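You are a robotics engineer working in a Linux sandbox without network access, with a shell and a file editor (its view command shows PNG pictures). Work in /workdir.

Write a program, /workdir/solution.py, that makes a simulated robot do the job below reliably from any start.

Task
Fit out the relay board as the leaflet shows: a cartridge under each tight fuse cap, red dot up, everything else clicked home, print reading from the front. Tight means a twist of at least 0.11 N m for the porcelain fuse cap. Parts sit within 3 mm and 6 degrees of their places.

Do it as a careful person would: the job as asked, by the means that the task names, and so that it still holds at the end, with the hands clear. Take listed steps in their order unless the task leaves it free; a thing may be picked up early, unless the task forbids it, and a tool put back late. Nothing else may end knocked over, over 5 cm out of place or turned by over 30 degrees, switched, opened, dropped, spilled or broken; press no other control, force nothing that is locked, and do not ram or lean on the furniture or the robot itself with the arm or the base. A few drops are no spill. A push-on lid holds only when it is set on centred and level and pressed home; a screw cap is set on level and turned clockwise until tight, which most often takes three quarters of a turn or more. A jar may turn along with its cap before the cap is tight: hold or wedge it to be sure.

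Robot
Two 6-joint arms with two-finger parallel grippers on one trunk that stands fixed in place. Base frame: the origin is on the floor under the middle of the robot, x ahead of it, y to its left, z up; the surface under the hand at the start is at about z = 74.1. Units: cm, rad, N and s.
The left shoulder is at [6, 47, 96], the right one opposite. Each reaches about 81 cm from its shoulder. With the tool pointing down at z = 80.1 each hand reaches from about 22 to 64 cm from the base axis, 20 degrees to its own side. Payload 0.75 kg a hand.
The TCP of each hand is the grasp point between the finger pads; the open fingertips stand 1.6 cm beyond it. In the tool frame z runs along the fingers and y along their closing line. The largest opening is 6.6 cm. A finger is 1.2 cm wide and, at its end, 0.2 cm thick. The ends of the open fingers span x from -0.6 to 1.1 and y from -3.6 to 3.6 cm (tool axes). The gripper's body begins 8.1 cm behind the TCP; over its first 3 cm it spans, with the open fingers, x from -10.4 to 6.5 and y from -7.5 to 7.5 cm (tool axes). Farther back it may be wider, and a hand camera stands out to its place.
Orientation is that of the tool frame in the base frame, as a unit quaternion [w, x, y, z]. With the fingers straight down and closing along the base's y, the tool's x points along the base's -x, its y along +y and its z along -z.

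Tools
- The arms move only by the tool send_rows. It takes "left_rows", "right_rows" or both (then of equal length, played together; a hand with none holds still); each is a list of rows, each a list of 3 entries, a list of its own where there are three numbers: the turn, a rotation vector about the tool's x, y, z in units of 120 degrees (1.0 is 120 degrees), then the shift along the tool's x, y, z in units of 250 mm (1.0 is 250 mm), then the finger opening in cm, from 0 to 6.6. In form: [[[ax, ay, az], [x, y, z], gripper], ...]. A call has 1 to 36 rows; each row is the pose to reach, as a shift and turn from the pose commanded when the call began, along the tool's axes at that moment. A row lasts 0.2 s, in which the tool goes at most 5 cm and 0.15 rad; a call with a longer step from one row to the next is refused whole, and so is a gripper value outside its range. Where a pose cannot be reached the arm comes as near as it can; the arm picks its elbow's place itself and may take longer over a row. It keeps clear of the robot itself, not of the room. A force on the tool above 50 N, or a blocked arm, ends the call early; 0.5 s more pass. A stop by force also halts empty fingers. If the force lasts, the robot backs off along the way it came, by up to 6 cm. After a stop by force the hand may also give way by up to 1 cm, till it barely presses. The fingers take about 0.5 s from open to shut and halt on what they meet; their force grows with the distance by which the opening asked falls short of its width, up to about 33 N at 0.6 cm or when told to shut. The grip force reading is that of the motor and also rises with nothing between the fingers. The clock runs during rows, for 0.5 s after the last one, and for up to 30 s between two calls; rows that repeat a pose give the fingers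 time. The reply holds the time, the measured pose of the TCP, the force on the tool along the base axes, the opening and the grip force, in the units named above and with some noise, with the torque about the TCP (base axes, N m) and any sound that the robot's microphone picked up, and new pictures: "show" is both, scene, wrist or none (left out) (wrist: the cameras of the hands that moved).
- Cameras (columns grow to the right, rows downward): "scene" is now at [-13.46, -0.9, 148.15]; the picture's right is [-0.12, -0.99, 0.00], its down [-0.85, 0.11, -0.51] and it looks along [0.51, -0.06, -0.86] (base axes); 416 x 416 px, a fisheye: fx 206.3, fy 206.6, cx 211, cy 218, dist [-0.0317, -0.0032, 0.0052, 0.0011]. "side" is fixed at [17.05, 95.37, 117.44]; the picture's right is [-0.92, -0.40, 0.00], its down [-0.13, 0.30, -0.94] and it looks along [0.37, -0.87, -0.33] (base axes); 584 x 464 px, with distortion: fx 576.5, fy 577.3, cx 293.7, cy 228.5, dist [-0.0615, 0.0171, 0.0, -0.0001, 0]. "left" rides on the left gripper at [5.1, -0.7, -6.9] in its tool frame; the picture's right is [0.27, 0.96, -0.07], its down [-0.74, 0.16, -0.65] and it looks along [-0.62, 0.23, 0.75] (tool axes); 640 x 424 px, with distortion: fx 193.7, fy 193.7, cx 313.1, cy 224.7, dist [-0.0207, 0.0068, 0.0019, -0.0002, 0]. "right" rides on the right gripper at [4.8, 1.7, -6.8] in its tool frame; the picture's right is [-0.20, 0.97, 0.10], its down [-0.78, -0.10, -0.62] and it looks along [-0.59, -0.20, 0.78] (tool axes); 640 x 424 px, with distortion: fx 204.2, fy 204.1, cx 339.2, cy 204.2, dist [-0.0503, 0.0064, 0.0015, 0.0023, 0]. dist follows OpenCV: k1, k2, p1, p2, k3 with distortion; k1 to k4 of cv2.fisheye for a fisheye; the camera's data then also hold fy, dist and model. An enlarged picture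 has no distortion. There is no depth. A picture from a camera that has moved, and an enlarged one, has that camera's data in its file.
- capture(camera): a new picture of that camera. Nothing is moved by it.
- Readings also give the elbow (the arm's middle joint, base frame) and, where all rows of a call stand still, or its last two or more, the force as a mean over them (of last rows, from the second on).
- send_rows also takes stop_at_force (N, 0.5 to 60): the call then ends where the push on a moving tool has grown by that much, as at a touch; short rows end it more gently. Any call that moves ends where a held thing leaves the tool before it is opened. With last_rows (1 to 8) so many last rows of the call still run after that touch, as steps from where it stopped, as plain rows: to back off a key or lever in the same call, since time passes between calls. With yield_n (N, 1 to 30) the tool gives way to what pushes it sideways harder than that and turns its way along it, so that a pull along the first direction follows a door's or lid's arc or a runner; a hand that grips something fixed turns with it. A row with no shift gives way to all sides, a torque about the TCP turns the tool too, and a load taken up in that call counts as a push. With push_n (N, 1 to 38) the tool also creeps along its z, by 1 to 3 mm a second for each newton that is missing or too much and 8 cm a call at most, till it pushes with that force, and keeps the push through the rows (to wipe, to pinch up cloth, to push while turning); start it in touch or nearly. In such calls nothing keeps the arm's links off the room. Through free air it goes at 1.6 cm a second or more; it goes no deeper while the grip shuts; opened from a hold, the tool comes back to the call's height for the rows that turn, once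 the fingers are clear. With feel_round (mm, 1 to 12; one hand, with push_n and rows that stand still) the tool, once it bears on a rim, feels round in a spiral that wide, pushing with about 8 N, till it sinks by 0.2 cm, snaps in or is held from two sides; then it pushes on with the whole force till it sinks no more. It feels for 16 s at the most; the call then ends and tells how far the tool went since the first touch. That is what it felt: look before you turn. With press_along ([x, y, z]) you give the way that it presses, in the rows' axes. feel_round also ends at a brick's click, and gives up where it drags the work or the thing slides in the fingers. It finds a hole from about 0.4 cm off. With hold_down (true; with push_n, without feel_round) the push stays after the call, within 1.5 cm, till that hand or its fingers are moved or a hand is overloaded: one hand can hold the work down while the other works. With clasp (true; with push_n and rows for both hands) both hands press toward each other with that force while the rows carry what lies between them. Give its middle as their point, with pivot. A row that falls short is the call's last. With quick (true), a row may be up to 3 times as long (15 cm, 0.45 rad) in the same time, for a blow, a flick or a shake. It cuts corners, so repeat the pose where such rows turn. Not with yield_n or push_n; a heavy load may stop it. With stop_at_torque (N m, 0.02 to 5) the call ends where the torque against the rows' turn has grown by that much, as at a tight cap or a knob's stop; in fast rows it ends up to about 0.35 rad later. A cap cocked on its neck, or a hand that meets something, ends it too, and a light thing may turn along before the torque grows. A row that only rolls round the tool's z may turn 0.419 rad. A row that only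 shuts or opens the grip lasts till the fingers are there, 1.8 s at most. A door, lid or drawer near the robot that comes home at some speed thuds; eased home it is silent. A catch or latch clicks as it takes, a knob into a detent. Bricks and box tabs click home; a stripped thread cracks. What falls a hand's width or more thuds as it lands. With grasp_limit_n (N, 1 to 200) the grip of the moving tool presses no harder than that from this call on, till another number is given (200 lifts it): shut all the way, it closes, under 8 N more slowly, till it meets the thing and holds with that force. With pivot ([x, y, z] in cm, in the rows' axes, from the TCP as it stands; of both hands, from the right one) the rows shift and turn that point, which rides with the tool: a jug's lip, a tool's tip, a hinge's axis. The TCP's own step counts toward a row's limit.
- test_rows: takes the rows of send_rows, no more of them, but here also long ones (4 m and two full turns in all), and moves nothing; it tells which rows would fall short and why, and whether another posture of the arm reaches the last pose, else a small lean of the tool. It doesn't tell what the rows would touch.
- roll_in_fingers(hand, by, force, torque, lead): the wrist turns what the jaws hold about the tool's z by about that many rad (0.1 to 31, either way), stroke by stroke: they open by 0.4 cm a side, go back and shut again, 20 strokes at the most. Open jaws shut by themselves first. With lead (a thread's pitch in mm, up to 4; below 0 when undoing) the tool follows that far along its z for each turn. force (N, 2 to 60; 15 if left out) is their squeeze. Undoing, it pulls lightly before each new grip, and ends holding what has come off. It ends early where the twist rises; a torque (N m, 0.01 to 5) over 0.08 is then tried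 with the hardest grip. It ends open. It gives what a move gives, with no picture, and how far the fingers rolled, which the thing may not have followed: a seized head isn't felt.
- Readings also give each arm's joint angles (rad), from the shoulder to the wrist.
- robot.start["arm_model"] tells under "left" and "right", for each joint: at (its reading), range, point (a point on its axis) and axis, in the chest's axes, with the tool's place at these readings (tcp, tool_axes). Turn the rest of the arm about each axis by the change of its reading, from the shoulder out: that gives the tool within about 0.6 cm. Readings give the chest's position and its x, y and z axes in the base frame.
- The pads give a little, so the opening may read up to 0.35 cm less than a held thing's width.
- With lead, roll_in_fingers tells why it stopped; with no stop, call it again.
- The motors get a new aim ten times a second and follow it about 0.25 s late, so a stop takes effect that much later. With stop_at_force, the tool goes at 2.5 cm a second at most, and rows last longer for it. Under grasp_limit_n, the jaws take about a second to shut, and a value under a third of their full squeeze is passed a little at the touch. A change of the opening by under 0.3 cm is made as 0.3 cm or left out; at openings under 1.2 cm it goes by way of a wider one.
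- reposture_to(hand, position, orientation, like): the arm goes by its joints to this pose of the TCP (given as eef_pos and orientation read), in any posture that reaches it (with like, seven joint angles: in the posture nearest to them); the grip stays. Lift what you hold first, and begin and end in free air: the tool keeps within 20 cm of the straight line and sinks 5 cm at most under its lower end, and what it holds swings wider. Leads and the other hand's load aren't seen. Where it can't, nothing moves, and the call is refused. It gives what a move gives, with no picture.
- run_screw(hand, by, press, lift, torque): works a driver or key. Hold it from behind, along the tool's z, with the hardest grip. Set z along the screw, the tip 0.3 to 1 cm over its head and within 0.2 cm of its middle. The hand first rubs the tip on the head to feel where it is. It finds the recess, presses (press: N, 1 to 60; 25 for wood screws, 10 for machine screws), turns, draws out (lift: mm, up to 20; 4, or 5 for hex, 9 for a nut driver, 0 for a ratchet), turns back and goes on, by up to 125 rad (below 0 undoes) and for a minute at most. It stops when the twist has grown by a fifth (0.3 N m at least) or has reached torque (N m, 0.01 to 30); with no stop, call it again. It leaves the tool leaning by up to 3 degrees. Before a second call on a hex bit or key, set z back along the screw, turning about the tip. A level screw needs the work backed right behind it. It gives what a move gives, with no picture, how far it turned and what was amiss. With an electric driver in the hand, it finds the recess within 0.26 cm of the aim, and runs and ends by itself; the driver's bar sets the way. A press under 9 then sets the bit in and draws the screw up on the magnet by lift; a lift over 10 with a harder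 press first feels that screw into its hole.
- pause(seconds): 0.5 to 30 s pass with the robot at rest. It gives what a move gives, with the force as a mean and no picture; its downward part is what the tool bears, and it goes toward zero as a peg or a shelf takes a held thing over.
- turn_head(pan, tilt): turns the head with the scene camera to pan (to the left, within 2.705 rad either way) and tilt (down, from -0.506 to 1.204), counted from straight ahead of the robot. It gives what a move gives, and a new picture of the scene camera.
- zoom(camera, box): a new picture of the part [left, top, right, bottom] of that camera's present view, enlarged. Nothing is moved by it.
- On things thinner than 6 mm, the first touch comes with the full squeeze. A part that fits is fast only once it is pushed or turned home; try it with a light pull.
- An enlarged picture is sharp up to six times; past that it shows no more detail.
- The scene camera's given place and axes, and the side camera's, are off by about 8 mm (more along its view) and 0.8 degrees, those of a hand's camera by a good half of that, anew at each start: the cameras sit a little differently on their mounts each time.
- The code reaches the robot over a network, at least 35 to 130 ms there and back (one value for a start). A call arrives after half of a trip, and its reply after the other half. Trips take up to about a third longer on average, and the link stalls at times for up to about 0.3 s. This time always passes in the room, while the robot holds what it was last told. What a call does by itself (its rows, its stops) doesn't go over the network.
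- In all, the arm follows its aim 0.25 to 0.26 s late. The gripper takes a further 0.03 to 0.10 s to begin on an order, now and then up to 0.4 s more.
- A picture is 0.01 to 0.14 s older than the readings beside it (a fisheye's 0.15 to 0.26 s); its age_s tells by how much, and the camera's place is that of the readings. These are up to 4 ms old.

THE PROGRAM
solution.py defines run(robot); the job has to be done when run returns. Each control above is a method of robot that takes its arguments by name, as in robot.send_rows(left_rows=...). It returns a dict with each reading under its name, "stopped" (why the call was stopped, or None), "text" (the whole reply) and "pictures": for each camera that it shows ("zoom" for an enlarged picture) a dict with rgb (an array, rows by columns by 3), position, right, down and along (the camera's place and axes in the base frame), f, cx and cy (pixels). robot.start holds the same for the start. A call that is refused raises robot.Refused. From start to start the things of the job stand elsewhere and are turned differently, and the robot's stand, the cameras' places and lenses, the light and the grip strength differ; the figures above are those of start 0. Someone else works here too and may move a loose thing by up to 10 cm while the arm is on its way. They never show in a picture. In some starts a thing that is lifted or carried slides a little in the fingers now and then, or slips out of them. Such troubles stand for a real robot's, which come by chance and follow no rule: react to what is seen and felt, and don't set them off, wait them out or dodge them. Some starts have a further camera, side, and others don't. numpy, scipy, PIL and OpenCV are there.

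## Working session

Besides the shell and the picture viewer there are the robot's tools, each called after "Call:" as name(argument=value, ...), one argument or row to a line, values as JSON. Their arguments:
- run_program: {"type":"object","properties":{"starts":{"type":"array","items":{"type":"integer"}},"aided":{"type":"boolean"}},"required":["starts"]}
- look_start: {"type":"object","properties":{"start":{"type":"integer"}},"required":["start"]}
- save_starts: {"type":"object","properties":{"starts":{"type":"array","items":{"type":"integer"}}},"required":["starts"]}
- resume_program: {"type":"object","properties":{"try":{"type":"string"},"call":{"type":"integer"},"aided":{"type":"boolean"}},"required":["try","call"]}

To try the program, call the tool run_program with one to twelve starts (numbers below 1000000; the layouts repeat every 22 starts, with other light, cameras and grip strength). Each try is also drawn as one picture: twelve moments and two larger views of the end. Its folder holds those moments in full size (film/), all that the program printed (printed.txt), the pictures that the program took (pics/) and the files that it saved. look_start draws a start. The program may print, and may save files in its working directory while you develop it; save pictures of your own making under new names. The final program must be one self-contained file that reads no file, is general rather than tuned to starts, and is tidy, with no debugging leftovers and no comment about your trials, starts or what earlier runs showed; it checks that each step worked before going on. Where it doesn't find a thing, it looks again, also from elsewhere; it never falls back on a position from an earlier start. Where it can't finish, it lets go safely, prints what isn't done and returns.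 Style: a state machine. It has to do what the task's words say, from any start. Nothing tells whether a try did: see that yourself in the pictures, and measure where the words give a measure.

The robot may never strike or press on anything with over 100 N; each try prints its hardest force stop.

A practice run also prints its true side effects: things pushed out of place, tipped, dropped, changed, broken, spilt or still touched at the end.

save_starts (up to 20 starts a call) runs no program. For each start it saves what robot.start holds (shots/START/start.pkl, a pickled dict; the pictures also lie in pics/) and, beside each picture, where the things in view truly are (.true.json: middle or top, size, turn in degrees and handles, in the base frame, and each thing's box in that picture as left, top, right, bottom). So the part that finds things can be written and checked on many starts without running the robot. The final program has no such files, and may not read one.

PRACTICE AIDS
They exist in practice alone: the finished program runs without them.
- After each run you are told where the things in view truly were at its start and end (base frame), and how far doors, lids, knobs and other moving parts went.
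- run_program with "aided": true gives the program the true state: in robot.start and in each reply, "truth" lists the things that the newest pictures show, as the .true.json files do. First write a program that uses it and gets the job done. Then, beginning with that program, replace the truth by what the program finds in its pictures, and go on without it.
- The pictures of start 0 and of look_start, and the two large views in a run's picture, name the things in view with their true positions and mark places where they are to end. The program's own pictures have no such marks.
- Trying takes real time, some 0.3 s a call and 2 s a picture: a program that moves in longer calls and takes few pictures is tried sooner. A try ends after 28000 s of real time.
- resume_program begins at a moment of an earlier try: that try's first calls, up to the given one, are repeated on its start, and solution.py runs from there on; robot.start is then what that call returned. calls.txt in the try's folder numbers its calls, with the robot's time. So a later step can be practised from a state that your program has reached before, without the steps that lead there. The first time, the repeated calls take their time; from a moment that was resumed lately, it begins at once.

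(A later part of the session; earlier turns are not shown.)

```bash
cd /workdir && sed -i 's/^LIMIT=3600/LIMIT=7500/' dev/dbg.py && python dev/build.py dev/dbg.py
```

```text
(no output)
```

Call:
run_program(
  starts=[35,36,37,38,39,40,41,42,43,44,45,46],
)

```text
start 35: the program ran to its end; ended at 1627 s after 905 calls; force stops 0; side effects: none; picture: runs/028_start35/film.png
truly, at the start (base frame, cm): fuse cartridge middle [51.5, 29.4, 77.3], turned -95.0 degrees; fuse cartridge middle [50.1, 37.1, 77.3], turned -132.0 degrees; fuse cartridge middle [47.1, 46.4, 77.3], turned -72.0 degrees; porcelain fuse cap middle [58.5, 28.2, 76.8], turned -76.0 degrees; porcelain fuse cap middle [58.9, 35.4, 76.8], turned -31.0 degrees; porcelain fuse cap middle [58.4, 41.1, 76.8], turned 15.0 degrees; blue plug-in relay middle [46.1, 28.0, 76.8], turned -83.0 degrees; orange plug-in relay middle [36.3, 26.5, 76.8], turned 122.0 degrees; orange plug-in relay middle [32.6, -5.5, 76.8], turned 115.0 degrees; blue plug-in relay middle [45.6, 33.7, 76.8], turned -70.0 degrees; plug-in timer middle [28.9, 29.8, 78.1], turned -64.0 degrees; plug-in timer middle [41.4, -24.5, 78.1], turned -80.0 degrees; auxiliary contact block middle [46.5, -15.3, 76.6], turned -93.0 degrees; green terminal block middle [31.9, 43.1, 76.3], turned 76.0 degrees; orange terminal block middle [35.6, 33.3, 76.3], turned 85.0 degrees; duct cover middle [58.5, -22.1, 75.4], turned -62.0 degrees
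truly, at the end (base frame, cm): fuse cartridge middle [57.4, 20.8, 79.2], turned -120.0 degrees; fuse cartridge middle [57.9, 15.0, 79.2], turned -173.0 degrees; fuse cartridge middle [58.3, 9.2, 79.2], turned -161.0 degrees; porcelain fuse cap middle [57.4, 20.8, 80.2], turned 96.0 degrees; porcelain fuse cap middle [58.3, 9.2, 80.2], turned 66.0 degrees; porcelain fuse cap middle [57.8, 15.0, 80.2], turned 140.0 degrees; blue plug-in relay middle [50.4, 4.4, 79.0], turned -85.0 degrees; orange plug-in relay middle [49.5, 15.0, 79.0], turned -85.0 degrees; orange plug-in relay middle [49.9, 9.7, 79.0], turned -85.0 degrees; blue plug-in relay middle [49.1, 20.2, 79.0], turned -85.0 degrees; plug-in timer middle [51.1, -4.7, 80.2], turned -85.0 degrees; plug-in timer middle [59.3, -4.0, 80.3], turned -85.0 degrees; auxiliary contact block middle [58.8, 2.8, 83.8], turned -87.0 degrees; green terminal block middle [39.7, 14.5, 77.9], turned -86.0 degrees; orange terminal block middle [40.9, -0.1, 77.9], turned -86.0 degrees; duct cover middle [43.6, 14.3, 78.5], turned -85.0 degrees
The relay board is fitted out.

start 36: the program ran to its end; ended at 1365 s after 834 calls; force stops 0; side effects: none; picture: runs/028_start36/film.png
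truly, at the start (base frame, cm): fuse cartridge middle [57.3, 25.2, 77.2], turned -82.0 degrees; fuse cartridge middle [55.7, 33.8, 77.2], turned -107.0 degrees; fuse cartridge middle [51.7, 43.4, 77.2], turned -57.0 degrees; porcelain fuse cap middle [62.0, 27.5, 76.7], turned -70.0 degrees; porcelain fuse cap middle [66.3, 34.3, 76.7], turned -74.0 degrees; porcelain fuse cap middle [71.9, 39.0, 76.7], turned 23.0 degrees; blue plug-in relay middle [33.5, 16.1, 76.7], turned -83.0 degrees; orange plug-in relay middle [34.8, 28.8, 76.7], turned -113.0 degrees; orange plug-in relay middle [47.2, 26.1, 76.7], turned -110.0 degrees; blue plug-in relay middle [40.7, 29.7, 76.7], turned -72.0 degrees; plug-in timer middle [32.9, -8.1, 78.0], turned -104.0 degrees; plug-in timer middle [40.3, -14.4, 78.0], turned -105.0 degrees; auxiliary contact block middle [49.2, -13.2, 76.5], turned -104.0 degrees; green terminal block middle [46.9, 34.5, 76.2], turned -46.0 degrees; orange terminal block middle [29.1, 35.4, 76.2], turned -53.0 degrees; duct cover middle [56.7, -19.0, 75.3], turned -103.0 degrees
truly, at the end (base frame, cm): fuse cartridge middle [58.8, 13.0, 79.2], turned -111.0 degrees; fuse cartridge middle [58.8, 7.0, 79.2], turned -167.0 degrees; fuse cartridge middle [58.7, 19.1, 79.2], turned -87.0 degrees; porcelain fuse cap middle [58.8, 13.0, 80.2], turned -2.0 degrees; porcelain fuse cap middle [58.8, 7.0, 80.2], turned -16.0 degrees; porcelain fuse cap middle [58.7, 19.0, 80.2], turned 121.0 degrees; blue plug-in relay middle [50.3, 2.9, 78.9], turned -90.0 degrees; orange plug-in relay middle [50.3, 13.6, 78.9], turned -90.0 degrees; orange plug-in relay middle [50.3, 8.2, 78.9], turned -90.0 degrees; blue plug-in relay middle [50.2, 19.0, 78.9],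 turned -90.0 degrees; plug-in timer middle [58.9, -6.5, 80.2], turned -89.0 degrees; plug-in timer middle [50.4, -6.5, 80.2], turned -90.0 degrees; auxiliary contact block middle [58.8, 0.5, 83.9], turned -88.0 degrees; green terminal block middle [40.2, 13.9, 77.8], turned -90.0 degrees; orange terminal block middle [40.2, -1.0, 77.8], turned -90.0 degrees; duct cover middle [44.2, 13.5, 78.4], turned 90.0 degrees
The relay board is fitted out.

start 37: the program ran to its end; ended at 1809 s after 1048 calls; force stops 0; side effects: none; picture: runs/028_start37/film.png
truly, at the start (base frame, cm): fuse cartridge middle [52.9, 31.8, 76.6], turned -87.0 degrees; fuse cartridge middle [53.7, 36.6, 76.6], turned -92.0 degrees; fuse cartridge middle [64.4, 39.5, 76.6], turned -129.0 degrees; porcelain fuse cap middle [65.8, 33.7, 76.2], turned -89.0 degrees; porcelain fuse cap middle [59.4, 35.5, 76.2], turned -33.0 degrees; porcelain fuse cap middle [57.1, 50.7, 76.2], turned 10.0 degrees; blue plug-in relay middle [35.0, 27.4, 76.2], turned -65.0 degrees; orange plug-in relay middle [39.1, 32.1, 76.2], turned -94.0 degrees; orange plug-in relay middle [44.2, -14.0, 76.2], turned 131.0 degrees; blue plug-in relay middle [44.1, 32.7, 76.2], turned -114.0 degrees; plug-in timer middle [31.4, 20.0, 77.4], turned 64.0 degrees; plug-in timer middle [31.6, -14.7, 77.4], turned -115.0 degrees; auxiliary contact block middle [51.1, -13.6, 76.0], turned -65.0 degrees; green terminal block middle [45.3, 46.2, 75.7], turned 88.0 degrees; orange terminal block middle [25.9, 38.0, 75.7], turned 109.0 degrees; duct cover middle [59.3, -18.7, 74.8], turned -96.0 degrees
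truly, at the end (base frame, cm): fuse cartridge middle [58.3, 12.2, 78.6], turned -122.0 degrees; fuse cartridge middle [57.7, 17.9, 78.5], turned -115.0 degrees; fuse cartridge middle [57.0, 23.6, 78.6], turned 162.0 degrees; porcelain fuse cap middle [57.0, 23.6, 79.6], turned 22.0 degrees; porcelain fuse cap middle [58.3, 12.2, 79.6], turned -24.0 degrees; porcelain fuse cap middle [57.7, 17.9, 79.6], turned 45.0 degrees; blue plug-in relay middle [48.9, 22.8, 78.3], turned -84.0 degrees; orange plug-in relay middle [49.5, 17.6, 78.3], turned -84.0 degrees; orange plug-in relay middle [50.1, 12.5, 78.3], turned -84.0 degrees; blue plug-in relay middle [50.6, 7.3, 78.3], turned -84.0 degrees; plug-in timer middle [59.7, -0.7, 79.6], turned -84.0 degrees; plug-in timer middle [51.5, -1.5, 79.6], turned -82.0 degrees; auxiliary contact block middle [59.0, 6.0, 83.1], turned -83.0 degrees; green terminal block middle [39.9, 16.9, 77.2], turned -84.0 degrees; orange terminal block middle [41.4, 2.6, 77.2], turned -84.0 degrees; duct cover middle [43.7, 16.8, 77.8], turned 96.0 degrees
The relay board is fitted out.

start 38: the program ran to its end; ended at 1824 s after 1014 calls; force stops 0; side effects: none; picture: runs/028_start38/film.png
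truly, at the start (base frame, cm): fuse cartridge middle [49.3, 23.3, 77.2], turned -118.0 degrees; fuse cartridge middle [49.2, 32.0, 77.2], turned -98.0 degrees; fuse cartridge middle [54.1, 36.0, 77.2], turned -99.0 degrees; porcelain fuse cap middle [59.9, 20.9, 76.7], turned -50.0 degrees; porcelain fuse cap middle [61.8, 29.7, 76.7], turned -70.0 degrees; porcelain fuse cap middle [69.1, 37.3, 76.7], turned -28.0 degrees; blue plug-in relay middle [36.0, 25.4, 76.7], turned 85.0 degrees; orange plug-in relay middle [29.4, -13.8, 76.7], turned -91.0 degrees; orange plug-in relay middle [45.9, 26.6, 76.7], turned -98.0 degrees; blue plug-in relay middle [39.1, 18.4, 76.7], turned -62.0 degrees; plug-in timer middle [33.5, 12.8, 78.0], turned 73.0 degrees; plug-in timer middle [38.4, -31.1, 78.0], turned -70.0 degrees; auxiliary contact block middle [39.3, -18.3, 76.5], turned -55.0 degrees; green terminal block middle [37.9, 33.7, 76.2], turned 62.0 degrees; orange terminal block middle [30.6, 35.2, 76.2], turned 86.0 degrees; duct cover middle [49.8, -23.9, 75.4], turned -61.0 degrees
truly, at the end (base frame, cm): fuse cartridge middle [58.5, 8.7, 79.0], turned 149.0 degrees; fuse cartridge middle [58.3, 3.1, 79.0], turned -160.0 degrees; fuse cartridge middle [58.7, 14.2, 79.0], turned -131.0 degrees; porcelain fuse cap middle [58.3, 3.1, 80.0], turned 103.0 degrees; porcelain fuse cap middle [58.5, 8.7, 80.0], turned 11.0 degrees; porcelain fuse cap middle [58.7, 14.2, 80.0], turned 79.0 degrees; blue plug-in relay middle [50.8, 14.5, 78.8], turned -92.0 degrees; orange plug-in relay middle [50.5, 4.5, 78.8], turned -92.0 degrees; orange plug-in relay middle [50.6, 9.5, 78.8], turned -92.0 degrees; blue plug-in relay middle [50.3, -0.5, 78.8], turned -92.0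 degrees; plug-in timer middle [58.0, -9.4, 80.0], turned -91.0 degrees; plug-in timer middle [50.0, -9.2, 80.0], turned -92.0 degrees; auxiliary contact block middle [58.2, -2.9, 83.4], turned -90.0 degrees; green terminal block middle [41.3, 10.1, 77.7], turned -92.0 degrees; orange terminal block middle [40.8, -3.8, 77.7], turned -92.0 degrees; duct cover middle [45.0, 9.6, 78.3], turned -92.0 degrees
The relay board is fitted out.

start 39: the program ran to its end; ended at 1500 s after 901 calls; force stops 0; side effects: none; picture: runs/028_start39/film.png
truly, at the start (base frame, cm): fuse cartridge middle [48.1, 23.5, 75.8], turned -101.0 degrees; fuse cartridge middle [52.8, 24.6, 75.8], turned -79.0 degrees; fuse cartridge middle [48.5, 30.4, 75.8], turned -56.0 degrees; porcelain fuse cap middle [61.8, 26.8, 75.3], turned -84.0 degrees; porcelain fuse cap middle [61.3, 34.8, 75.3], turned -49.0 degrees; porcelain fuse cap middle [60.6, 41.4, 75.3], turned 6.0 degrees; blue plug-in relay middle [37.2, 21.7, 75.3], turned 76.0 degrees; orange plug-in relay middle [32.1, 16.8, 75.3], turned -83.0 degrees; orange plug-in relay middle [35.8, 36.9, 75.3], turned 178.0 degrees; blue plug-in relay middle [43.2, 29.5, 75.3], turned 120.0 degrees; plug-in timer middle [35.3, -11.3, 76.6], turned -81.0 degrees; plug-in timer middle [41.3, -17.2, 76.6], turned -109.0 degrees; auxiliary contact block middle [51.1, -16.0, 75.1], turned -94.0 degrees; green terminal block middle [42.0, 38.6, 74.8], turned -75.0 degrees; orange terminal block middle [47.1, 35.2, 74.8], turned -3.0 degrees; duct cover middle [59.2, -24.7, 73.9], turned -69.0 degrees
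truly, at the end (base frame, cm): fuse cartridge middle [58.7, 11.9, 77.7], turned -148.0 degrees; fuse cartridge middle [58.7, 17.8, 77.7], turned -126.0 degrees; fuse cartridge middle [58.6, 6.1, 77.7], turned -132.0 degrees; porcelain fuse cap middle [58.6, 11.9, 78.7], turned 169.0 degrees; porcelain fuse cap middle [58.6, 6.1, 78.7], turned 174.0 degrees; porcelain fuse cap middle [58.7, 17.8, 78.7], turned -83.0 degrees; blue plug-in relay middle [50.2, 2.2, 77.5], turned -91.0 degrees; orange plug-in relay middle [50.4, 12.7, 77.5], turned -91.0 degrees; orange plug-in relay middle [50.3, 7.4, 77.5], turned -91.0 degrees; blue plug-in relay middle [50.5, 18.0, 77.5], turned -91.0 degrees; plug-in timer middle [58.3, -7.1, 78.7], turned -91.0 degrees; plug-in timer middle [50.1, -6.9, 78.7], turned -91.0 degrees; auxiliary contact block middle [58.5, -0.2, 82.3], turned -92.0 degrees; green terminal block middle [40.5, 13.2, 76.4], turned -91.0 degrees; orange terminal block middle [40.3, -1.4, 76.4], turned -91.0 degrees; duct cover middle [44.4, 12.6, 76.9], turned -91.0 degrees
The relay board is fitted out.

start 40: the program ran to its end; ended at 1481 s after 892 calls; force stops 0; side effects: none; picture: runs/028_start40/film.png
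truly, at the start (base frame, cm): fuse cartridge middle [58.8, 28.5, 76.9], turned -91.0 degrees; fuse cartridge middle [64.8, 35.5, 76.9], turned -88.0 degrees; fuse cartridge middle [60.1, 41.3, 76.9], turned -78.0 degrees; porcelain fuse cap middle [63.8, 25.6, 76.4], turned -97.0 degrees; porcelain fuse cap middle [72.3, 34.0, 76.4], turned -9.0 degrees; porcelain fuse cap middle [65.1, 43.7, 76.4], turned 15.0 degrees; blue plug-in relay middle [43.7, 35.7, 76.4], turned -34.0 degrees; orange plug-in relay middle [42.7, 31.0, 76.4], turned -84.0 degrees; orange plug-in relay middle [48.7, 27.2, 76.4], turned -76.0 degrees; blue plug-in relay middle [48.4, 34.7, 76.4], turned -64.0 degrees; plug-in timer middle [41.8, -16.3, 77.8], turned -101.0 degrees; plug-in timer middle [40.9, -25.5, 77.8], turned -84.0 degrees; auxiliary contact block middle [51.0, -19.0, 76.1], turned -117.0 degrees; green terminal block middle [38.0, 25.7, 75.8], turned 7.0 degrees; orange terminal block middle [36.4, 30.4, 75.8], turned 78.0 degrees; duct cover middle [58.3, -25.8, 74.8], turned -103.0 degrees
truly, at the end (base frame, cm): fuse cartridge middle [61.4, 6.0, 79.0], turned -150.0 degrees; fuse cartridge middle [61.5, 12.5, 79.0], turned -133.0 degrees; fuse cartridge middle [61.6, 18.9, 79.0], turned -108.0 degrees; porcelain fuse cap middle [61.4, 6.0, 80.1], turned -11.0 degrees; porcelain fuse cap middle [61.6, 18.9, 80.1], turned 39.0 degrees; porcelain fuse cap middle [61.5, 12.5, 80.1], turned 12.0 degrees; blue plug-in relay middle [52.2, 1.7, 78.8], turned -91.0 degrees; orange plug-in relay middle [52.3, 7.5, 78.8], turned -91.0 degrees; orange plug-in relay middle [52.3, 13.3, 78.8], turned -91.0 degrees; blue plug-in relay middle [52.5, 19.1, 78.8], turned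 -91.0 degrees; plug-in timer middle [61.2, -8.5, 80.2], turned -91.0 degrees; plug-in timer middle [52.0, -8.4, 80.2], turned -91.0 degrees; auxiliary contact block middle [61.3, -1.0, 84.1], turned -92.0 degrees; green terminal block middle [41.5, 13.8, 77.5], turned -91.0 degrees; orange terminal block middle [41.2, -2.3, 77.5], turned -91.0 degrees; duct cover middle [45.8, 13.2, 78.2], turned -91.0 degrees
The relay board is fitted out.

start 41: the program ran to its end; ended at 4166 s after 1511 calls; force stops 0; side effects: none; picture: runs/028_start41/film.png
truly, at the start (base frame, cm): fuse cartridge middle [57.4, 34.5, 76.1], turned -106.0 degrees; fuse cartridge middle [50.4, 40.7, 76.1], turned -81.0 degrees; fuse cartridge middle [45.8, 40.0, 76.1], turned -73.0 degrees; porcelain fuse cap middle [62.0, 32.9, 75.7], turned -70.0 degrees; porcelain fuse cap middle [61.5, 39.6, 75.7], turned -32.0 degrees; porcelain fuse cap middle [58.5, 50.1, 75.7], turned 7.0 degrees; blue plug-in relay middle [32.4, 31.1, 75.7], turned -47.0 degrees; orange plug-in relay middle [40.4, 37.9, 75.7], turned -82.0 degrees; orange plug-in relay middle [48.1, 33.0, 75.7], turned -85.0 degrees; blue plug-in relay middle [35.2, 35.2, 75.7], turned -97.0 degrees; plug-in timer middle [37.4, -13.9, 77.0], turned -93.0 degrees; plug-in timer middle [40.2, -26.2, 77.0], turned -104.0 degrees; auxiliary contact block middle [50.6, -11.8, 75.4], turned -59.0 degrees; green terminal block middle [37.3, 46.7, 75.1], turned -65.0 degrees; orange terminal block middle [53.2, 44.0, 75.1], turned -81.0 degrees; duct cover middle [58.7, -15.9, 74.2], turned -70.0 degrees
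truly, at the end (base frame, cm): fuse cartridge middle [60.4, 13.7, 78.2], turned -160.0 degrees; fuse cartridge middle [59.7, 19.9, 78.2], turned -102.0 degrees; fuse cartridge middle [58.9, 26.1, 78.2], turned -98.0 degrees; porcelain fuse cap middle [60.4, 13.7, 79.3], turned 41.0 degrees; porcelain fuse cap middle [58.9, 26.1, 79.3], turned 52.0 degrees; porcelain fuse cap middle [59.7, 19.9, 79.3], turned 46.0 degrees; blue plug-in relay middle [50.1, 25.1, 78.0], turned -83.0 degrees; orange plug-in relay middle [51.5, 13.9, 78.0], turned -83.0 degrees; orange plug-in relay middle [50.8, 19.5, 78.0], turned -83.0 degrees; blue plug-in relay middle [52.1, 8.3, 78.0], turned -83.0 degrees; plug-in timer middle [62.1, -0.3, 79.3], turned -82.0 degrees; plug-in timer middle [53.3, -1.3, 79.3], turned -83.0 degrees; auxiliary contact block middle [61.2, 7.0, 83.1], turned -83.0 degrees; green terminal block middle [40.3, 18.6, 76.8], turned -84.0 degrees; orange terminal block middle [42.2, 3.1, 76.8], turned -84.0 degrees; duct cover middle [31.7, 0.2, 74.2], turned 0.0 degrees
Not done: fuse cap 1 of 3.
Not done: duct cover 1 of 2.
Not done: duct cover 2 of 2.

start 42: the program ran to its end; ended at 1500 s after 924 calls; force stops 0; side effects: none; picture: runs/028_start42/film.png
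truly, at the start (base frame, cm): fuse cartridge middle [56.9, 18.7, 75.7], turned -79.0 degrees; fuse cartridge middle [55.6, 28.4, 75.7], turned -107.0 degrees; fuse cartridge middle [58.9, 36.6, 75.7], turned -81.0 degrees; porcelain fuse cap middle [61.3, 21.6, 75.2], turned -85.0 degrees; porcelain fuse cap middle [68.0, 25.7, 75.2], turned -46.0 degrees; porcelain fuse cap middle [73.2, 32.4, 75.2], turned -52.0 degrees; blue plug-in relay middle [33.9, 15.8, 75.2], turned -80.0 degrees; orange plug-in relay middle [39.7, 23.1, 75.2], turned -124.0 degrees; orange plug-in relay middle [51.2, 19.5, 75.2], turned -78.0 degrees; blue plug-in relay middle [45.6, 29.2, 75.2], turned -93.0 degrees; plug-in timer middle [27.6, -16.8, 76.6], turned -122.0 degrees; plug-in timer middle [37.1, -29.2, 76.6], turned -76.0 degrees; auxiliary contact block middle [47.5, -22.4, 74.9], turned -143.0 degrees; green terminal block middle [45.3, 36.3, 74.6], turned -84.0 degrees; orange terminal block middle [48.1, 23.5, 74.6], turned -72.0 degrees; duct cover middle [56.5, -31.2, 73.7], turned -100.0 degrees
truly, at the end (base frame, cm): fuse cartridge middle [60.5, 12.8, 77.8], turned -128.0 degrees; fuse cartridge middle [59.6, 0.2, 77.8], turned -67.0 degrees; fuse cartridge middle [60.1, 6.6, 77.8], turned -157.0 degrees; porcelain fuse cap middle [60.1, 6.5, 78.9], turned 92.0 degrees; porcelain fuse cap middle [59.6, 0.2, 78.9], turned 93.0 degrees; porcelain fuse cap middle [60.5, 12.8, 78.9], turned 86.0 degrees; blue plug-in relay middle [51.5, 13.5, 77.6], turned -94.0 degrees; orange plug-in relay middle [50.8, 2.2, 77.5], turned -94.0 degrees; orange plug-in relay middle [51.1, 7.8, 77.6], turned -94.0 degrees; blue plug-in relay middle [50.4, -3.6, 77.5], turned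 -94.0 degrees; plug-in timer middle [49.7, -13.3, 78.9], turned -94.0 degrees; plug-in timer middle [58.6, -13.9, 78.9], turned -94.0 degrees; auxiliary contact block middle [59.2, -6.6, 82.7], turned -94.0 degrees; green terminal block middle [40.6, 9.0, 76.3], turned -94.0 degrees; orange terminal block middle [39.5, -6.8, 76.3], turned -94.0 degrees; duct cover middle [44.8, 8.1, 77.0], turned -94.0 degrees
The relay board is fitted out.

start 43: the program ran to its end; ended at 1676 s after 951 calls; force stops 0; side effects: none; picture: runs/028_start43/film.png
truly, at the start (base frame, cm): fuse cartridge middle [41.7, 35.1, 76.5], turned -115.0 degrees; fuse cartridge middle [54.0, 32.1, 76.5], turned -118.0 degrees; fuse cartridge middle [55.0, 41.0, 76.5], turned -85.0 degrees; porcelain fuse cap middle [61.7, 30.6, 76.0], turned -54.0 degrees; porcelain fuse cap middle [61.1, 35.6, 76.0], turned -44.0 degrees; porcelain fuse cap middle [59.0, 44.4, 76.0], turned 1.0 degrees; blue plug-in relay middle [31.5, 17.5, 76.0], turned -43.0 degrees; orange plug-in relay middle [33.5, 38.1, 76.0], turned -127.0 degrees; orange plug-in relay middle [33.7, 25.7, 76.0], turned -81.0 degrees; blue plug-in relay middle [48.9, 30.1, 76.0], turned -120.0 degrees; plug-in timer middle [33.4, -2.2, 77.3], turned -32.0 degrees; plug-in timer middle [30.7, -19.5, 77.3], turned -96.0 degrees; auxiliary contact block middle [49.9, -15.1, 75.8], turned -95.0 degrees; green terminal block middle [26.5, 35.1, 75.5], turned -63.0 degrees; orange terminal block middle [48.6, 37.0, 75.5], turned -87.0 degrees; duct cover middle [58.1, -16.0, 74.6], turned -76.0 degrees
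truly, at the end (base frame, cm): fuse cartridge middle [57.8, 17.9, 78.4], turned -171.0 degrees; fuse cartridge middle [57.3, 23.7, 78.4], turned -145.0 degrees; fuse cartridge middle [58.3, 12.0, 78.4], turned -154.0 degrees; porcelain fuse cap middle [58.3, 12.0, 79.5], turned 151.0 degrees; porcelain fuse cap middle [57.8, 17.9, 79.5], turned 104.0 degrees; porcelain fuse cap middle [57.3, 23.7, 79.5], turned 165.0 degrees; blue plug-in relay middle [49.0, 23.1, 78.2], turned -85.0 degrees; orange plug-in relay middle [49.4, 17.8, 78.2], turned -85.0 degrees; orange plug-in relay middle [49.9, 12.5, 78.2], turned -85.0 degrees; blue plug-in relay middle [50.3, 7.2, 78.2], turned -85.0 degrees; plug-in timer middle [51.1, -2.0, 79.5], turned -85.0 degrees; plug-in timer middle [59.5, -1.2, 79.5], turned -84.0 degrees; auxiliary contact block middle [58.9, 5.6, 83.1], turned -85.0 degrees; green terminal block middle [39.5, 17.3, 77.1], turned -85.0 degrees; orange terminal block middle [40.8, 2.6, 77.1], turned -85.0 degrees; duct cover middle [43.5, 17.1, 77.7], turned -85.0 degrees
The relay board is fitted out.

start 44: the program ran to its end; ended at 1634 s after 960 calls; force stops 0; side effects: none; picture: runs/028_start44/film.png
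truly, at the start (base frame, cm): fuse cartridge middle [49.7, 31.5, 76.6], turned -73.0 degrees; fuse cartridge middle [53.9, 37.4, 76.6], turned -49.0 degrees; fuse cartridge middle [61.7, 40.8, 76.6], turned -74.0 degrees; porcelain fuse cap middle [63.2, 28.1, 76.1], turned -111.0 degrees; porcelain fuse cap middle [62.6, 36.0, 76.1], turned -44.0 degrees; porcelain fuse cap middle [71.0, 44.4, 76.1], turned 8.0 degrees; blue plug-in relay middle [34.2, 33.4, 76.1], turned 161.0 degrees; orange plug-in relay middle [34.6, 24.7, 76.1], turned 131.0 degrees; orange plug-in relay middle [48.6, 26.8, 76.1], turned -108.0 degrees; blue plug-in relay middle [35.0, 40.8, 76.1], turned 3.0 degrees; plug-in timer middle [37.0, -12.6, 77.4], turned -120.0 degrees; plug-in timer middle [42.8, -22.4, 77.4], turned -146.0 degrees; auxiliary contact block middle [46.6, -14.9, 75.9], turned -91.0 degrees; green terminal block middle [39.7, 36.3, 75.6], turned 134.0 degrees; orange terminal block middle [42.5, 25.3, 75.6], turned 172.0 degrees; duct cover middle [57.5, -16.5, 74.7], turned -71.0 degrees
truly, at the end (base frame, cm): fuse cartridge middle [60.3, 8.2, 78.6], turned -131.0 degrees; fuse cartridge middle [60.3, 14.2, 78.6], turned -109.0 degrees; fuse cartridge middle [60.1, 20.3, 78.6], turned -103.0 degrees; porcelain fuse cap middle [60.2, 14.3, 79.7], turned 122.0 degrees; porcelain fuse cap middle [60.3, 8.2, 79.7], turned 73.0 degrees; porcelain fuse cap middle [60.2, 20.3, 79.7], turned 172.0 degrees; blue plug-in relay middle [51.6, 20.2, 78.4], turned -89.0 degrees; orange plug-in relay middle [51.7, 9.4, 78.4], turned -89.0 degrees; orange plug-in relay middle [51.7, 14.8, 78.4], turned -89.0 degrees; blue plug-in relay middle [51.8, 3.9, 78.4], turned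 -89.0 degrees; plug-in timer middle [60.4, -5.4, 79.7], turned -89.0 degrees; plug-in timer middle [51.9, -5.5, 79.7], turned -89.0 degrees; auxiliary contact block middle [60.4, 1.7, 83.4], turned -89.0 degrees; green terminal block middle [41.5, 15.0, 77.2], turned -90.0 degrees; orange terminal block middle [41.7, -0.1, 77.2], turned -89.0 degrees; duct cover middle [45.5, 14.6, 77.8], turned -89.0 degrees
The relay board is fitted out.

start 45: the program ran to its end; ended at 1700 s after 947 calls; force stops 0; side effects: none; picture: runs/028_start45/film.png
truly, at the start (base frame, cm): fuse cartridge middle [51.2, 30.6, 76.7], turned -87.0 degrees; fuse cartridge middle [45.7, 37.0, 76.7], turned -74.0 degrees; fuse cartridge middle [50.3, 47.7, 76.7], turned -82.0 degrees; porcelain fuse cap middle [58.5, 31.5, 76.2], turned -91.0 degrees; porcelain fuse cap middle [57.3, 37.5, 76.2], turned -33.0 degrees; porcelain fuse cap middle [65.0, 42.4, 76.2], turned -27.0 degrees; blue plug-in relay middle [36.7, -8.5, 76.2], turned 115.0 degrees; orange plug-in relay middle [30.7, 23.9, 76.2], turned -56.0 degrees; orange plug-in relay middle [44.0, 32.7, 76.2], turned -59.0 degrees; blue plug-in relay middle [35.8, 27.2, 76.2], turned -73.0 degrees; plug-in timer middle [35.0, 33.0, 77.6], turned 82.0 degrees; plug-in timer middle [41.9, -21.2, 77.6], turned -73.0 degrees; auxiliary contact block middle [36.1, 45.6, 75.9], turned -56.0 degrees; green terminal block middle [38.9, 39.7, 75.6], turned -107.0 degrees; orange terminal block middle [48.9, -9.0, 75.6], turned -171.0 degrees; duct cover middle [54.6, -22.3, 74.7], turned -64.0 degrees
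truly, at the end (base frame, cm): fuse cartridge middle [58.3, 17.7, 78.8], turned -111.0 degrees; fuse cartridge middle [58.9, 11.3, 78.8], turned -157.0 degrees; fuse cartridge middle [57.8, 24.0, 78.8], turned -151.0 degrees; porcelain fuse cap middle [57.8, 24.0, 79.9], turned 38.0 degrees; porcelain fuse cap middle [58.9, 11.3, 79.9], turned -4.0 degrees; porcelain fuse cap middle [58.4, 17.6, 79.9], turned 89.0 degrees; blue plug-in relay middle [48.9, 23.3, 78.5], turned -85.0 degrees; orange plug-in relay middle [49.3, 17.6, 78.5], turned -85.0 degrees; orange plug-in relay middle [49.8, 11.9, 78.5], turned -85.0 degrees; blue plug-in relay middle [50.3, 6.2, 78.5], turned -85.0 degrees; plug-in timer middle [51.1, -3.7, 79.9], turned -85.0 degrees; plug-in timer middle [60.1, -2.9, 79.9], turned -85.0 degrees; auxiliary contact block middle [59.5, 4.5, 83.8], turned -85.0 degrees; green terminal block middle [38.7, 17.1, 77.3], turned -85.0 degrees; orange terminal block middle [40.0, 1.2, 77.3], turned -85.0 degrees; duct cover middle [42.9, 16.9, 78.0], turned 95.0 degrees
The relay board is fitted out.

start 46: the program ran to its end; ended at 1561 s after 946 calls; force stops 0; side effects: none; picture: runs/028_start46/film.png
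truly, at the start (base frame, cm): fuse cartridge middle [54.3, 31.1, 75.7], turned -74.0 degrees; fuse cartridge middle [44.4, 28.5, 75.7], turned -66.0 degrees; fuse cartridge middle [59.0, 42.9, 75.7], turned -86.0 degrees; porcelain fuse cap middle [62.5, 29.9, 75.3], turned -88.0 degrees; porcelain fuse cap middle [67.6, 38.2, 75.3], turned -62.0 degrees; porcelain fuse cap middle [63.6, 48.0, 75.3], turned 27.0 degrees; blue plug-in relay middle [36.3, 27.2, 75.3], turned -152.0 degrees; orange plug-in relay middle [48.2, 30.5, 75.3], turned 107.0 degrees; orange plug-in relay middle [29.6, 25.9, 75.3], turned -93.0 degrees; blue plug-in relay middle [34.1, 31.1, 75.3], turned 80.0 degrees; plug-in timer middle [34.4, -9.7, 76.5], turned -103.0 degrees; plug-in timer middle [36.6, -26.8, 76.5], turned -129.0 degrees; auxiliary contact block middle [41.5, -13.8, 75.0], turned -86.0 degrees; green terminal block middle [39.3, 40.3, 74.8], turned -78.0 degrees; orange terminal block middle [44.8, 41.3, 74.8], turned -89.0 degrees; duct cover middle [57.0, -21.5, 73.9], turned -80.0 degrees
truly, at the end (base frame, cm): fuse cartridge middle [58.6, 10.6, 77.6], turned -131.0 degrees; fuse cartridge middle [58.1, 21.8, 77.6], turned -93.0 degrees; fuse cartridge middle [58.3, 16.2, 77.6], turned -115.0 degrees; porcelain fuse cap middle [58.3, 16.2, 78.6], turned -138.0 degrees; porcelain fuse cap middle [58.1, 21.8, 78.6], turned -78.0 degrees; porcelain fuse cap middle [58.6, 10.6, 78.6], turned -44.0 degrees; blue plug-in relay middle [50.1, 21.5, 77.3], turned -87.0 degrees; orange plug-in relay middle [50.3, 16.4, 77.4], turned -87.0 degrees; orange plug-in relay middle [50.6, 11.4, 77.3], turned -87.0 degrees; blue plug-in relay middle [50.9, 6.3, 77.3],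 turned -87.0 degrees; plug-in timer middle [51.3, -2.5, 78.6], turned -87.0 degrees; plug-in timer middle [59.2, -2.0, 78.6], turned -86.0 degrees; auxiliary contact block middle [58.9, 4.5, 82.0], turned -87.0 degrees; green terminal block middle [40.9, 16.3, 76.3], turned -87.0 degrees; orange terminal block middle [41.6, 2.2, 76.3], turned -87.0 degrees; duct cover middle [44.7, 16.0, 76.8], turned 93.0 degrees
The relay board is fitted out.
```

```bash
cd /workdir && python dev/tl.py 028 900 | cut -c1-2500
```

```text
028_start35 ok 17
028_start36 ok 17
028_start37 ok 17
    #690 oR.sR !SLIP#698 search#714 <1.35/90> oR.sR (1.25/90) oR.fL OK 
    #828 cov.dR cov.fR retry put_aside#926 cov.fL OK 
028_start38 ok 17
    #428 aux.sR (0.12/0) look_again#431 <0.41/54> aux.sR aux.fR OK 
    #504 tim.fR !SLIP#510 tim.sL tim.fR OK 
    search#589 <0.51/133> <1.79/89> tim.sR (1.71/89) tim.fR OK 
    #917 oT.fL retry put_aside#982 oT.fR OK 
028_start39 ok 17
028_start40 ok 17
028_start41 ok 14
    #383 cap.fL BAD#485 cap.fL (1.02/0) look_again#490 <0.69/56> search#506 <0.37/85> <0.79/99> <0.55/95> search#602 <0.37/82> <0.77/100> aux.sR aux.fL OK 
    #742 tim.fR tim.fR !reach#745 tim.fR !SLIP#768 tim.fR OK 
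    search#809 <0.43/153> <0.16/155> <1.82/88> tim.sR (1.72/89) tim.sL (1.25/90) look_again#846 <1.21/90> tim.sL (1.22/90) tim.fR OK 
    search#1033 <1.26/90> oR.sL (1.53/90) oR.fL OK 
    #1102 cov.dR cov.sR !SLIP#1131 cov.fL (0.61/0) look_again#1149 <1.60/1> cov.fL (0.38/1) look_again#1158 <1.60/1> cov.fL (0.56/1) look_again#1168 <1.59/1> cov.fL (0.56/1) look_again#1178 <1.59/0> cov.fL (0.69/0) look_again#1188 <1.60/2> cov.fL (0.48/2) look_again#1198 <1.61/1> cov.fL (0.51/1) look_again#1208 <1.60/1> cov.fL (0.53/1) look_again#1218 <1.61/1> cov.fL (0.47/1) look_again#1228 <1.59/1> cov.fL (0.52/1) look_again#1238 <1.59/1> cov.fL (0.51/1) look_again#1248 <1.59/1> cov.fL (0.48/1) look_again#1258 <1.58/1> cov.fL (0.53/1) look_again#1268 <1.60/1> cov.fL (0.46/1) look_again#1278 <1.59/1> cov.fL (0.49/1) look_again#1288 <1.60/1> cov.fL (0.46/1) look_again#1298 <1.59/1> cov.fL (0.51/1) look_again#1308 <1.59/1> cov.fL (0.51/1) look_again#1318 <1.61/1> cov.fL (0.48/1) look_again#1328 <1.60/1> cov.fL (0.45/1) look_again#1338 <1.60/1> cov.fL (0.45/1) look_again#1348 <1.59/1> cov.fL (0.52/1) look_again#1358 <1.59/1> cov.fL (0.46/1) look_again#1368 <1.59/1> cov.fL (0.51/1) look_again#1378 <1.58/1> cov.fL (0.50/1) look_again#1388 <1.60/1> cov.fL (0.54/1) look_again#1398 <1.61/1> gT.fL (1.07/0) look_again#1408 <1.32/1> gT.fL (1.18/1) OK ...115 OK
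028_start42 ok 17
028_start43 ok 17
028_start44 ok 17
    #505 aux.sR aux.fL (0.15/0) look_again#525 <0.43/54> aux.fL OK 
028_start45 ok 17
    #542 bR.fL !SLIP#549 bR.fL OK 
    search#599 <1.28/90> bR.sL (1.04/90) bR.fL OK 
    #684 oR.fL (0.57/0) look_again#686 <1.45/89> oR.sL (1.60/89) oR.fL OK 
028_start46 ok 17
    #812 cov.dR cov.fR (1.15/0) look_again#833 <1.64/0> cov.fR OK 
```

View /workdir/runs/028_start41/film.png

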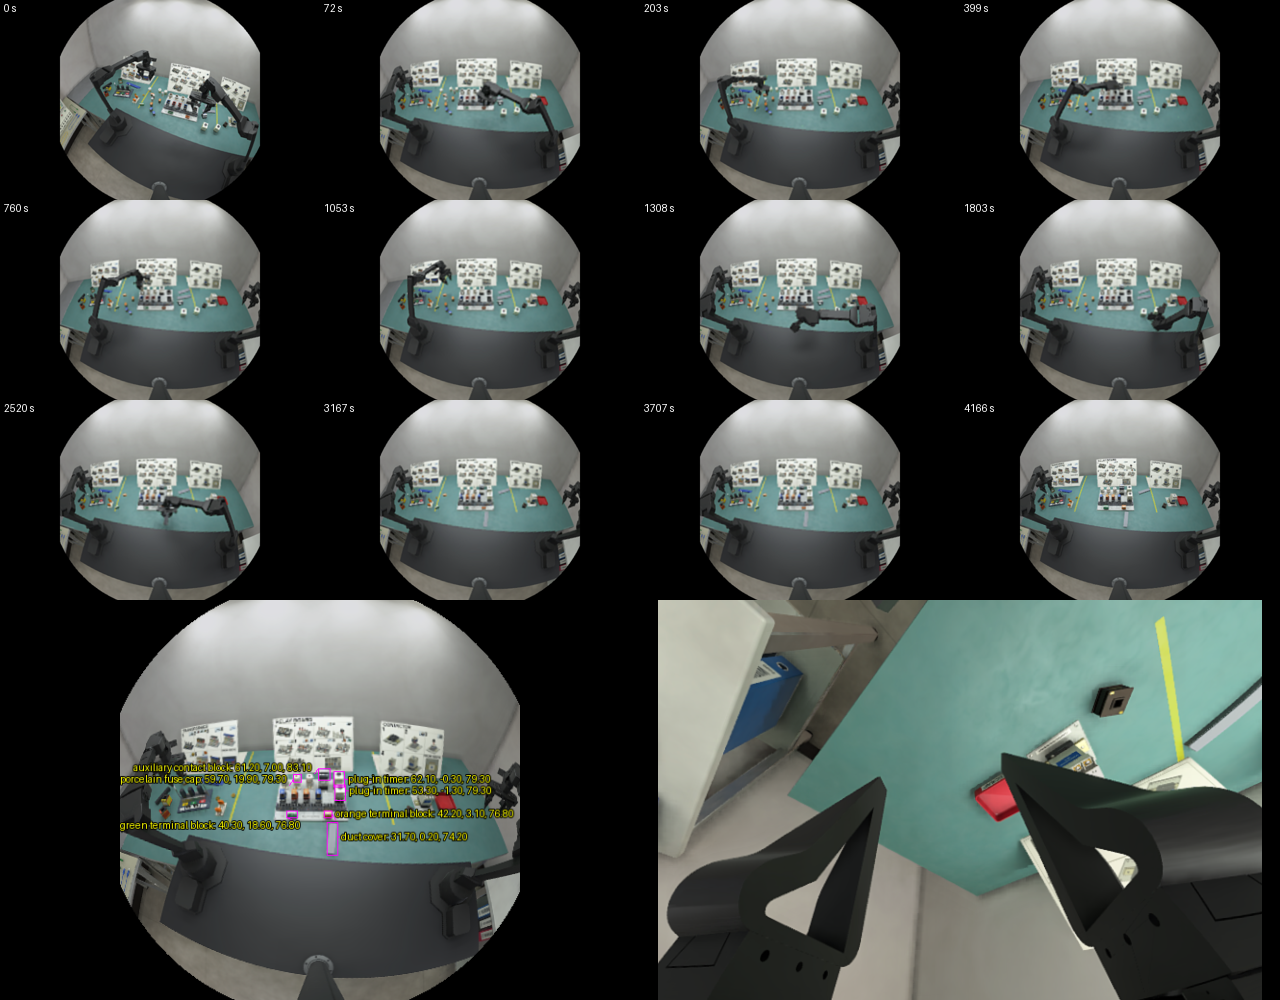

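```bash
cd /workdir && dev/lg.sh 028_start41 383 500 220; echo ......; dev/lg.sh 028_start41 1100 1165 220; cat tmp/v1.py
```

```text
#383 inspect fuse cap fit left cost 2.77 tilt 10 [62.1 38.98]
 seen 1.40 [-0.3 0.4 0.0 -0.0 -0.0 -0.0] lean 0
#385 take
#393 carry
 hold [0.2 -0.0 -0.4 0.0 -0.1 -0.0] 0.78 0.80 w 3.43 3.49
#395 align
 bring 4.34 at 4.32 [-0.79 -0.44] F [0.1 0. 0.9]
 hold [-0.0 -0.1 -0.3 0.0 0.0 -0.0] 0.79 0.76 w 3.43 3.49
 board [-0.1 -0.5 0.3 -0.2 0.2 0.2] 0.72
#401 insert
#403 screw
 push 3 h 1.04 [ 0.14 0.07 1.07 -0.04 0.09 0.21] F [ 2.73 -0.75 8.41]
 TWIST [0.08 0.05 0.07 0.05 0.08 0.04 0.08 0.02 0.05] [0.14 0.1 0.17 0.08 0.23 0.17 0.24] 1800.00 1.04
#483 release
#485 verify
 board [0.1 -0.3 -0.1 -0.1 -0.1 0.1] 0.65
 VERDICT fuse cap BAD [ 0.06 0.28 0.4 -0.21 -0.02 0.13] 0.30 True
#488 inspect fuse cap fit left cost 4.15 tilt 10 [59.37 25.65]
 seen 1.02 [-0.5 -1.2 0.0 0.0 -0.0 -0.0] lean 0
#490 look_again
 ident 0.69 fuse cap [59.36 25.66 79.37] [58.17 22.38 77.97] lean 56
#495 survey
 missing [('fuse cap', 1)]
......
#1102 inspect duct cover drag right cost 11.47 tilt 24 [ 58.9 -16.26]
 seen 1.66 [-0.1 -0.7 0.0 -0.0 -0.0 -0.0] lean 0
#1105 drag
#1110 survey
 missing [('fuse cap', 1)]
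#1121 inspect duct cover stage right cost 6.51 tilt 0 [ 53. -19.88]
 seen 1.50 [-0.8 0.6 0.0 0.0 0.0 -0.1] lean 0
#1123 take
#1129 carry
 hold [0.0 -0.0 0.3 0.0 -0.1 -0.0] 0.69 0.72 w 3.14 3.21
#1131 set_down
 #1132 send_rows: stopped in row 4 (right hand): the held thing left the tool; the commanded pose is now the measured one
SETBACK stopped in row 4 (right hand): the held thing left the tool; the commanded pose is now the measured one
#1132 recover
#1135 survey
 missing [('fuse cap', 1)]
#1146 inspect duct cover fit left cost 1.01 tilt 5 [32.04 0.16]
 seen 0.61 [-14.9 3.9 0.0 0.0 -0.0 -0.7] lean 0
#1149 look_again
 ident 1.60 duct cover [32.04 0.16 74.09] [32.03 0.1 74.13] lean 1
#1155 inspect duct cover fit left cost 0.98 tilt 5 [32.02 0.09]
 seen 0.38 [0.6 2.8 -0.3 -0.1 -0.2 -0.4] sure, lean 1
#1158 look_again
 ident 1.60 duct cover [32.03 0.1 74.13] [32.04 0.09 74.09] lean 1
#1165 inspect duct cover fit left cost 1.19 tilt 5 [32.04 0.08]
 seen 0.56 [-0.8 -2.3 -0.3 0.1 0.3 0.3] sure, lean 1
import sys;sys.path.insert(0,'dev')
from lib import *
S=module('h');ims=[]
for a in sys.argv[2:]:
    run,n=a.split(':');run=run if '_' in run else '017_start'+run
    d=[d for d in snaps(run,S) if d.n>=int(n) and hasattr(d,'view')][0];b=bench_of(d,S);v=d.get();v.name=f'{a} #{d.n}'
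    p=b.parts[d.cur];P=p.place if d.hold is None else d.tool@d.hold
    ims.append(overlay(S,v,[(p.kind.shape,P)],1,[(S.fingers_shape(d.width),d.tool),*b.scene(p)]));print(a,d.scale,v.size)
mont(ims,int(sys.argv[1]))
```

```bash
cd /workdir && python tmp/v1.py 3 028_start41:487 028_start41:489 028_start41:1147 028_start41:1156 028_start41:1407 028_start46:832; python - <<'E'
import sys;sys.path.insert(0,'/workdir/dev')
from lib import *
S=module('h')
print([d.n for d in snaps('028_start41',S) if 480<d.n<495])
E
```

```text
028_start41:487 1.039942331793466 [640 422]
028_start41:489 1.039942331793466 [640 422]
028_start41:1147 1.039942331793466 [640 422]
028_start41:1156 1.039942331793466 [640 422]
028_start41:1407 1.039942331793466 [640 422]
028_start46:832 0.934359444536351 [640 422]
[487, 488, 490, 493]
```

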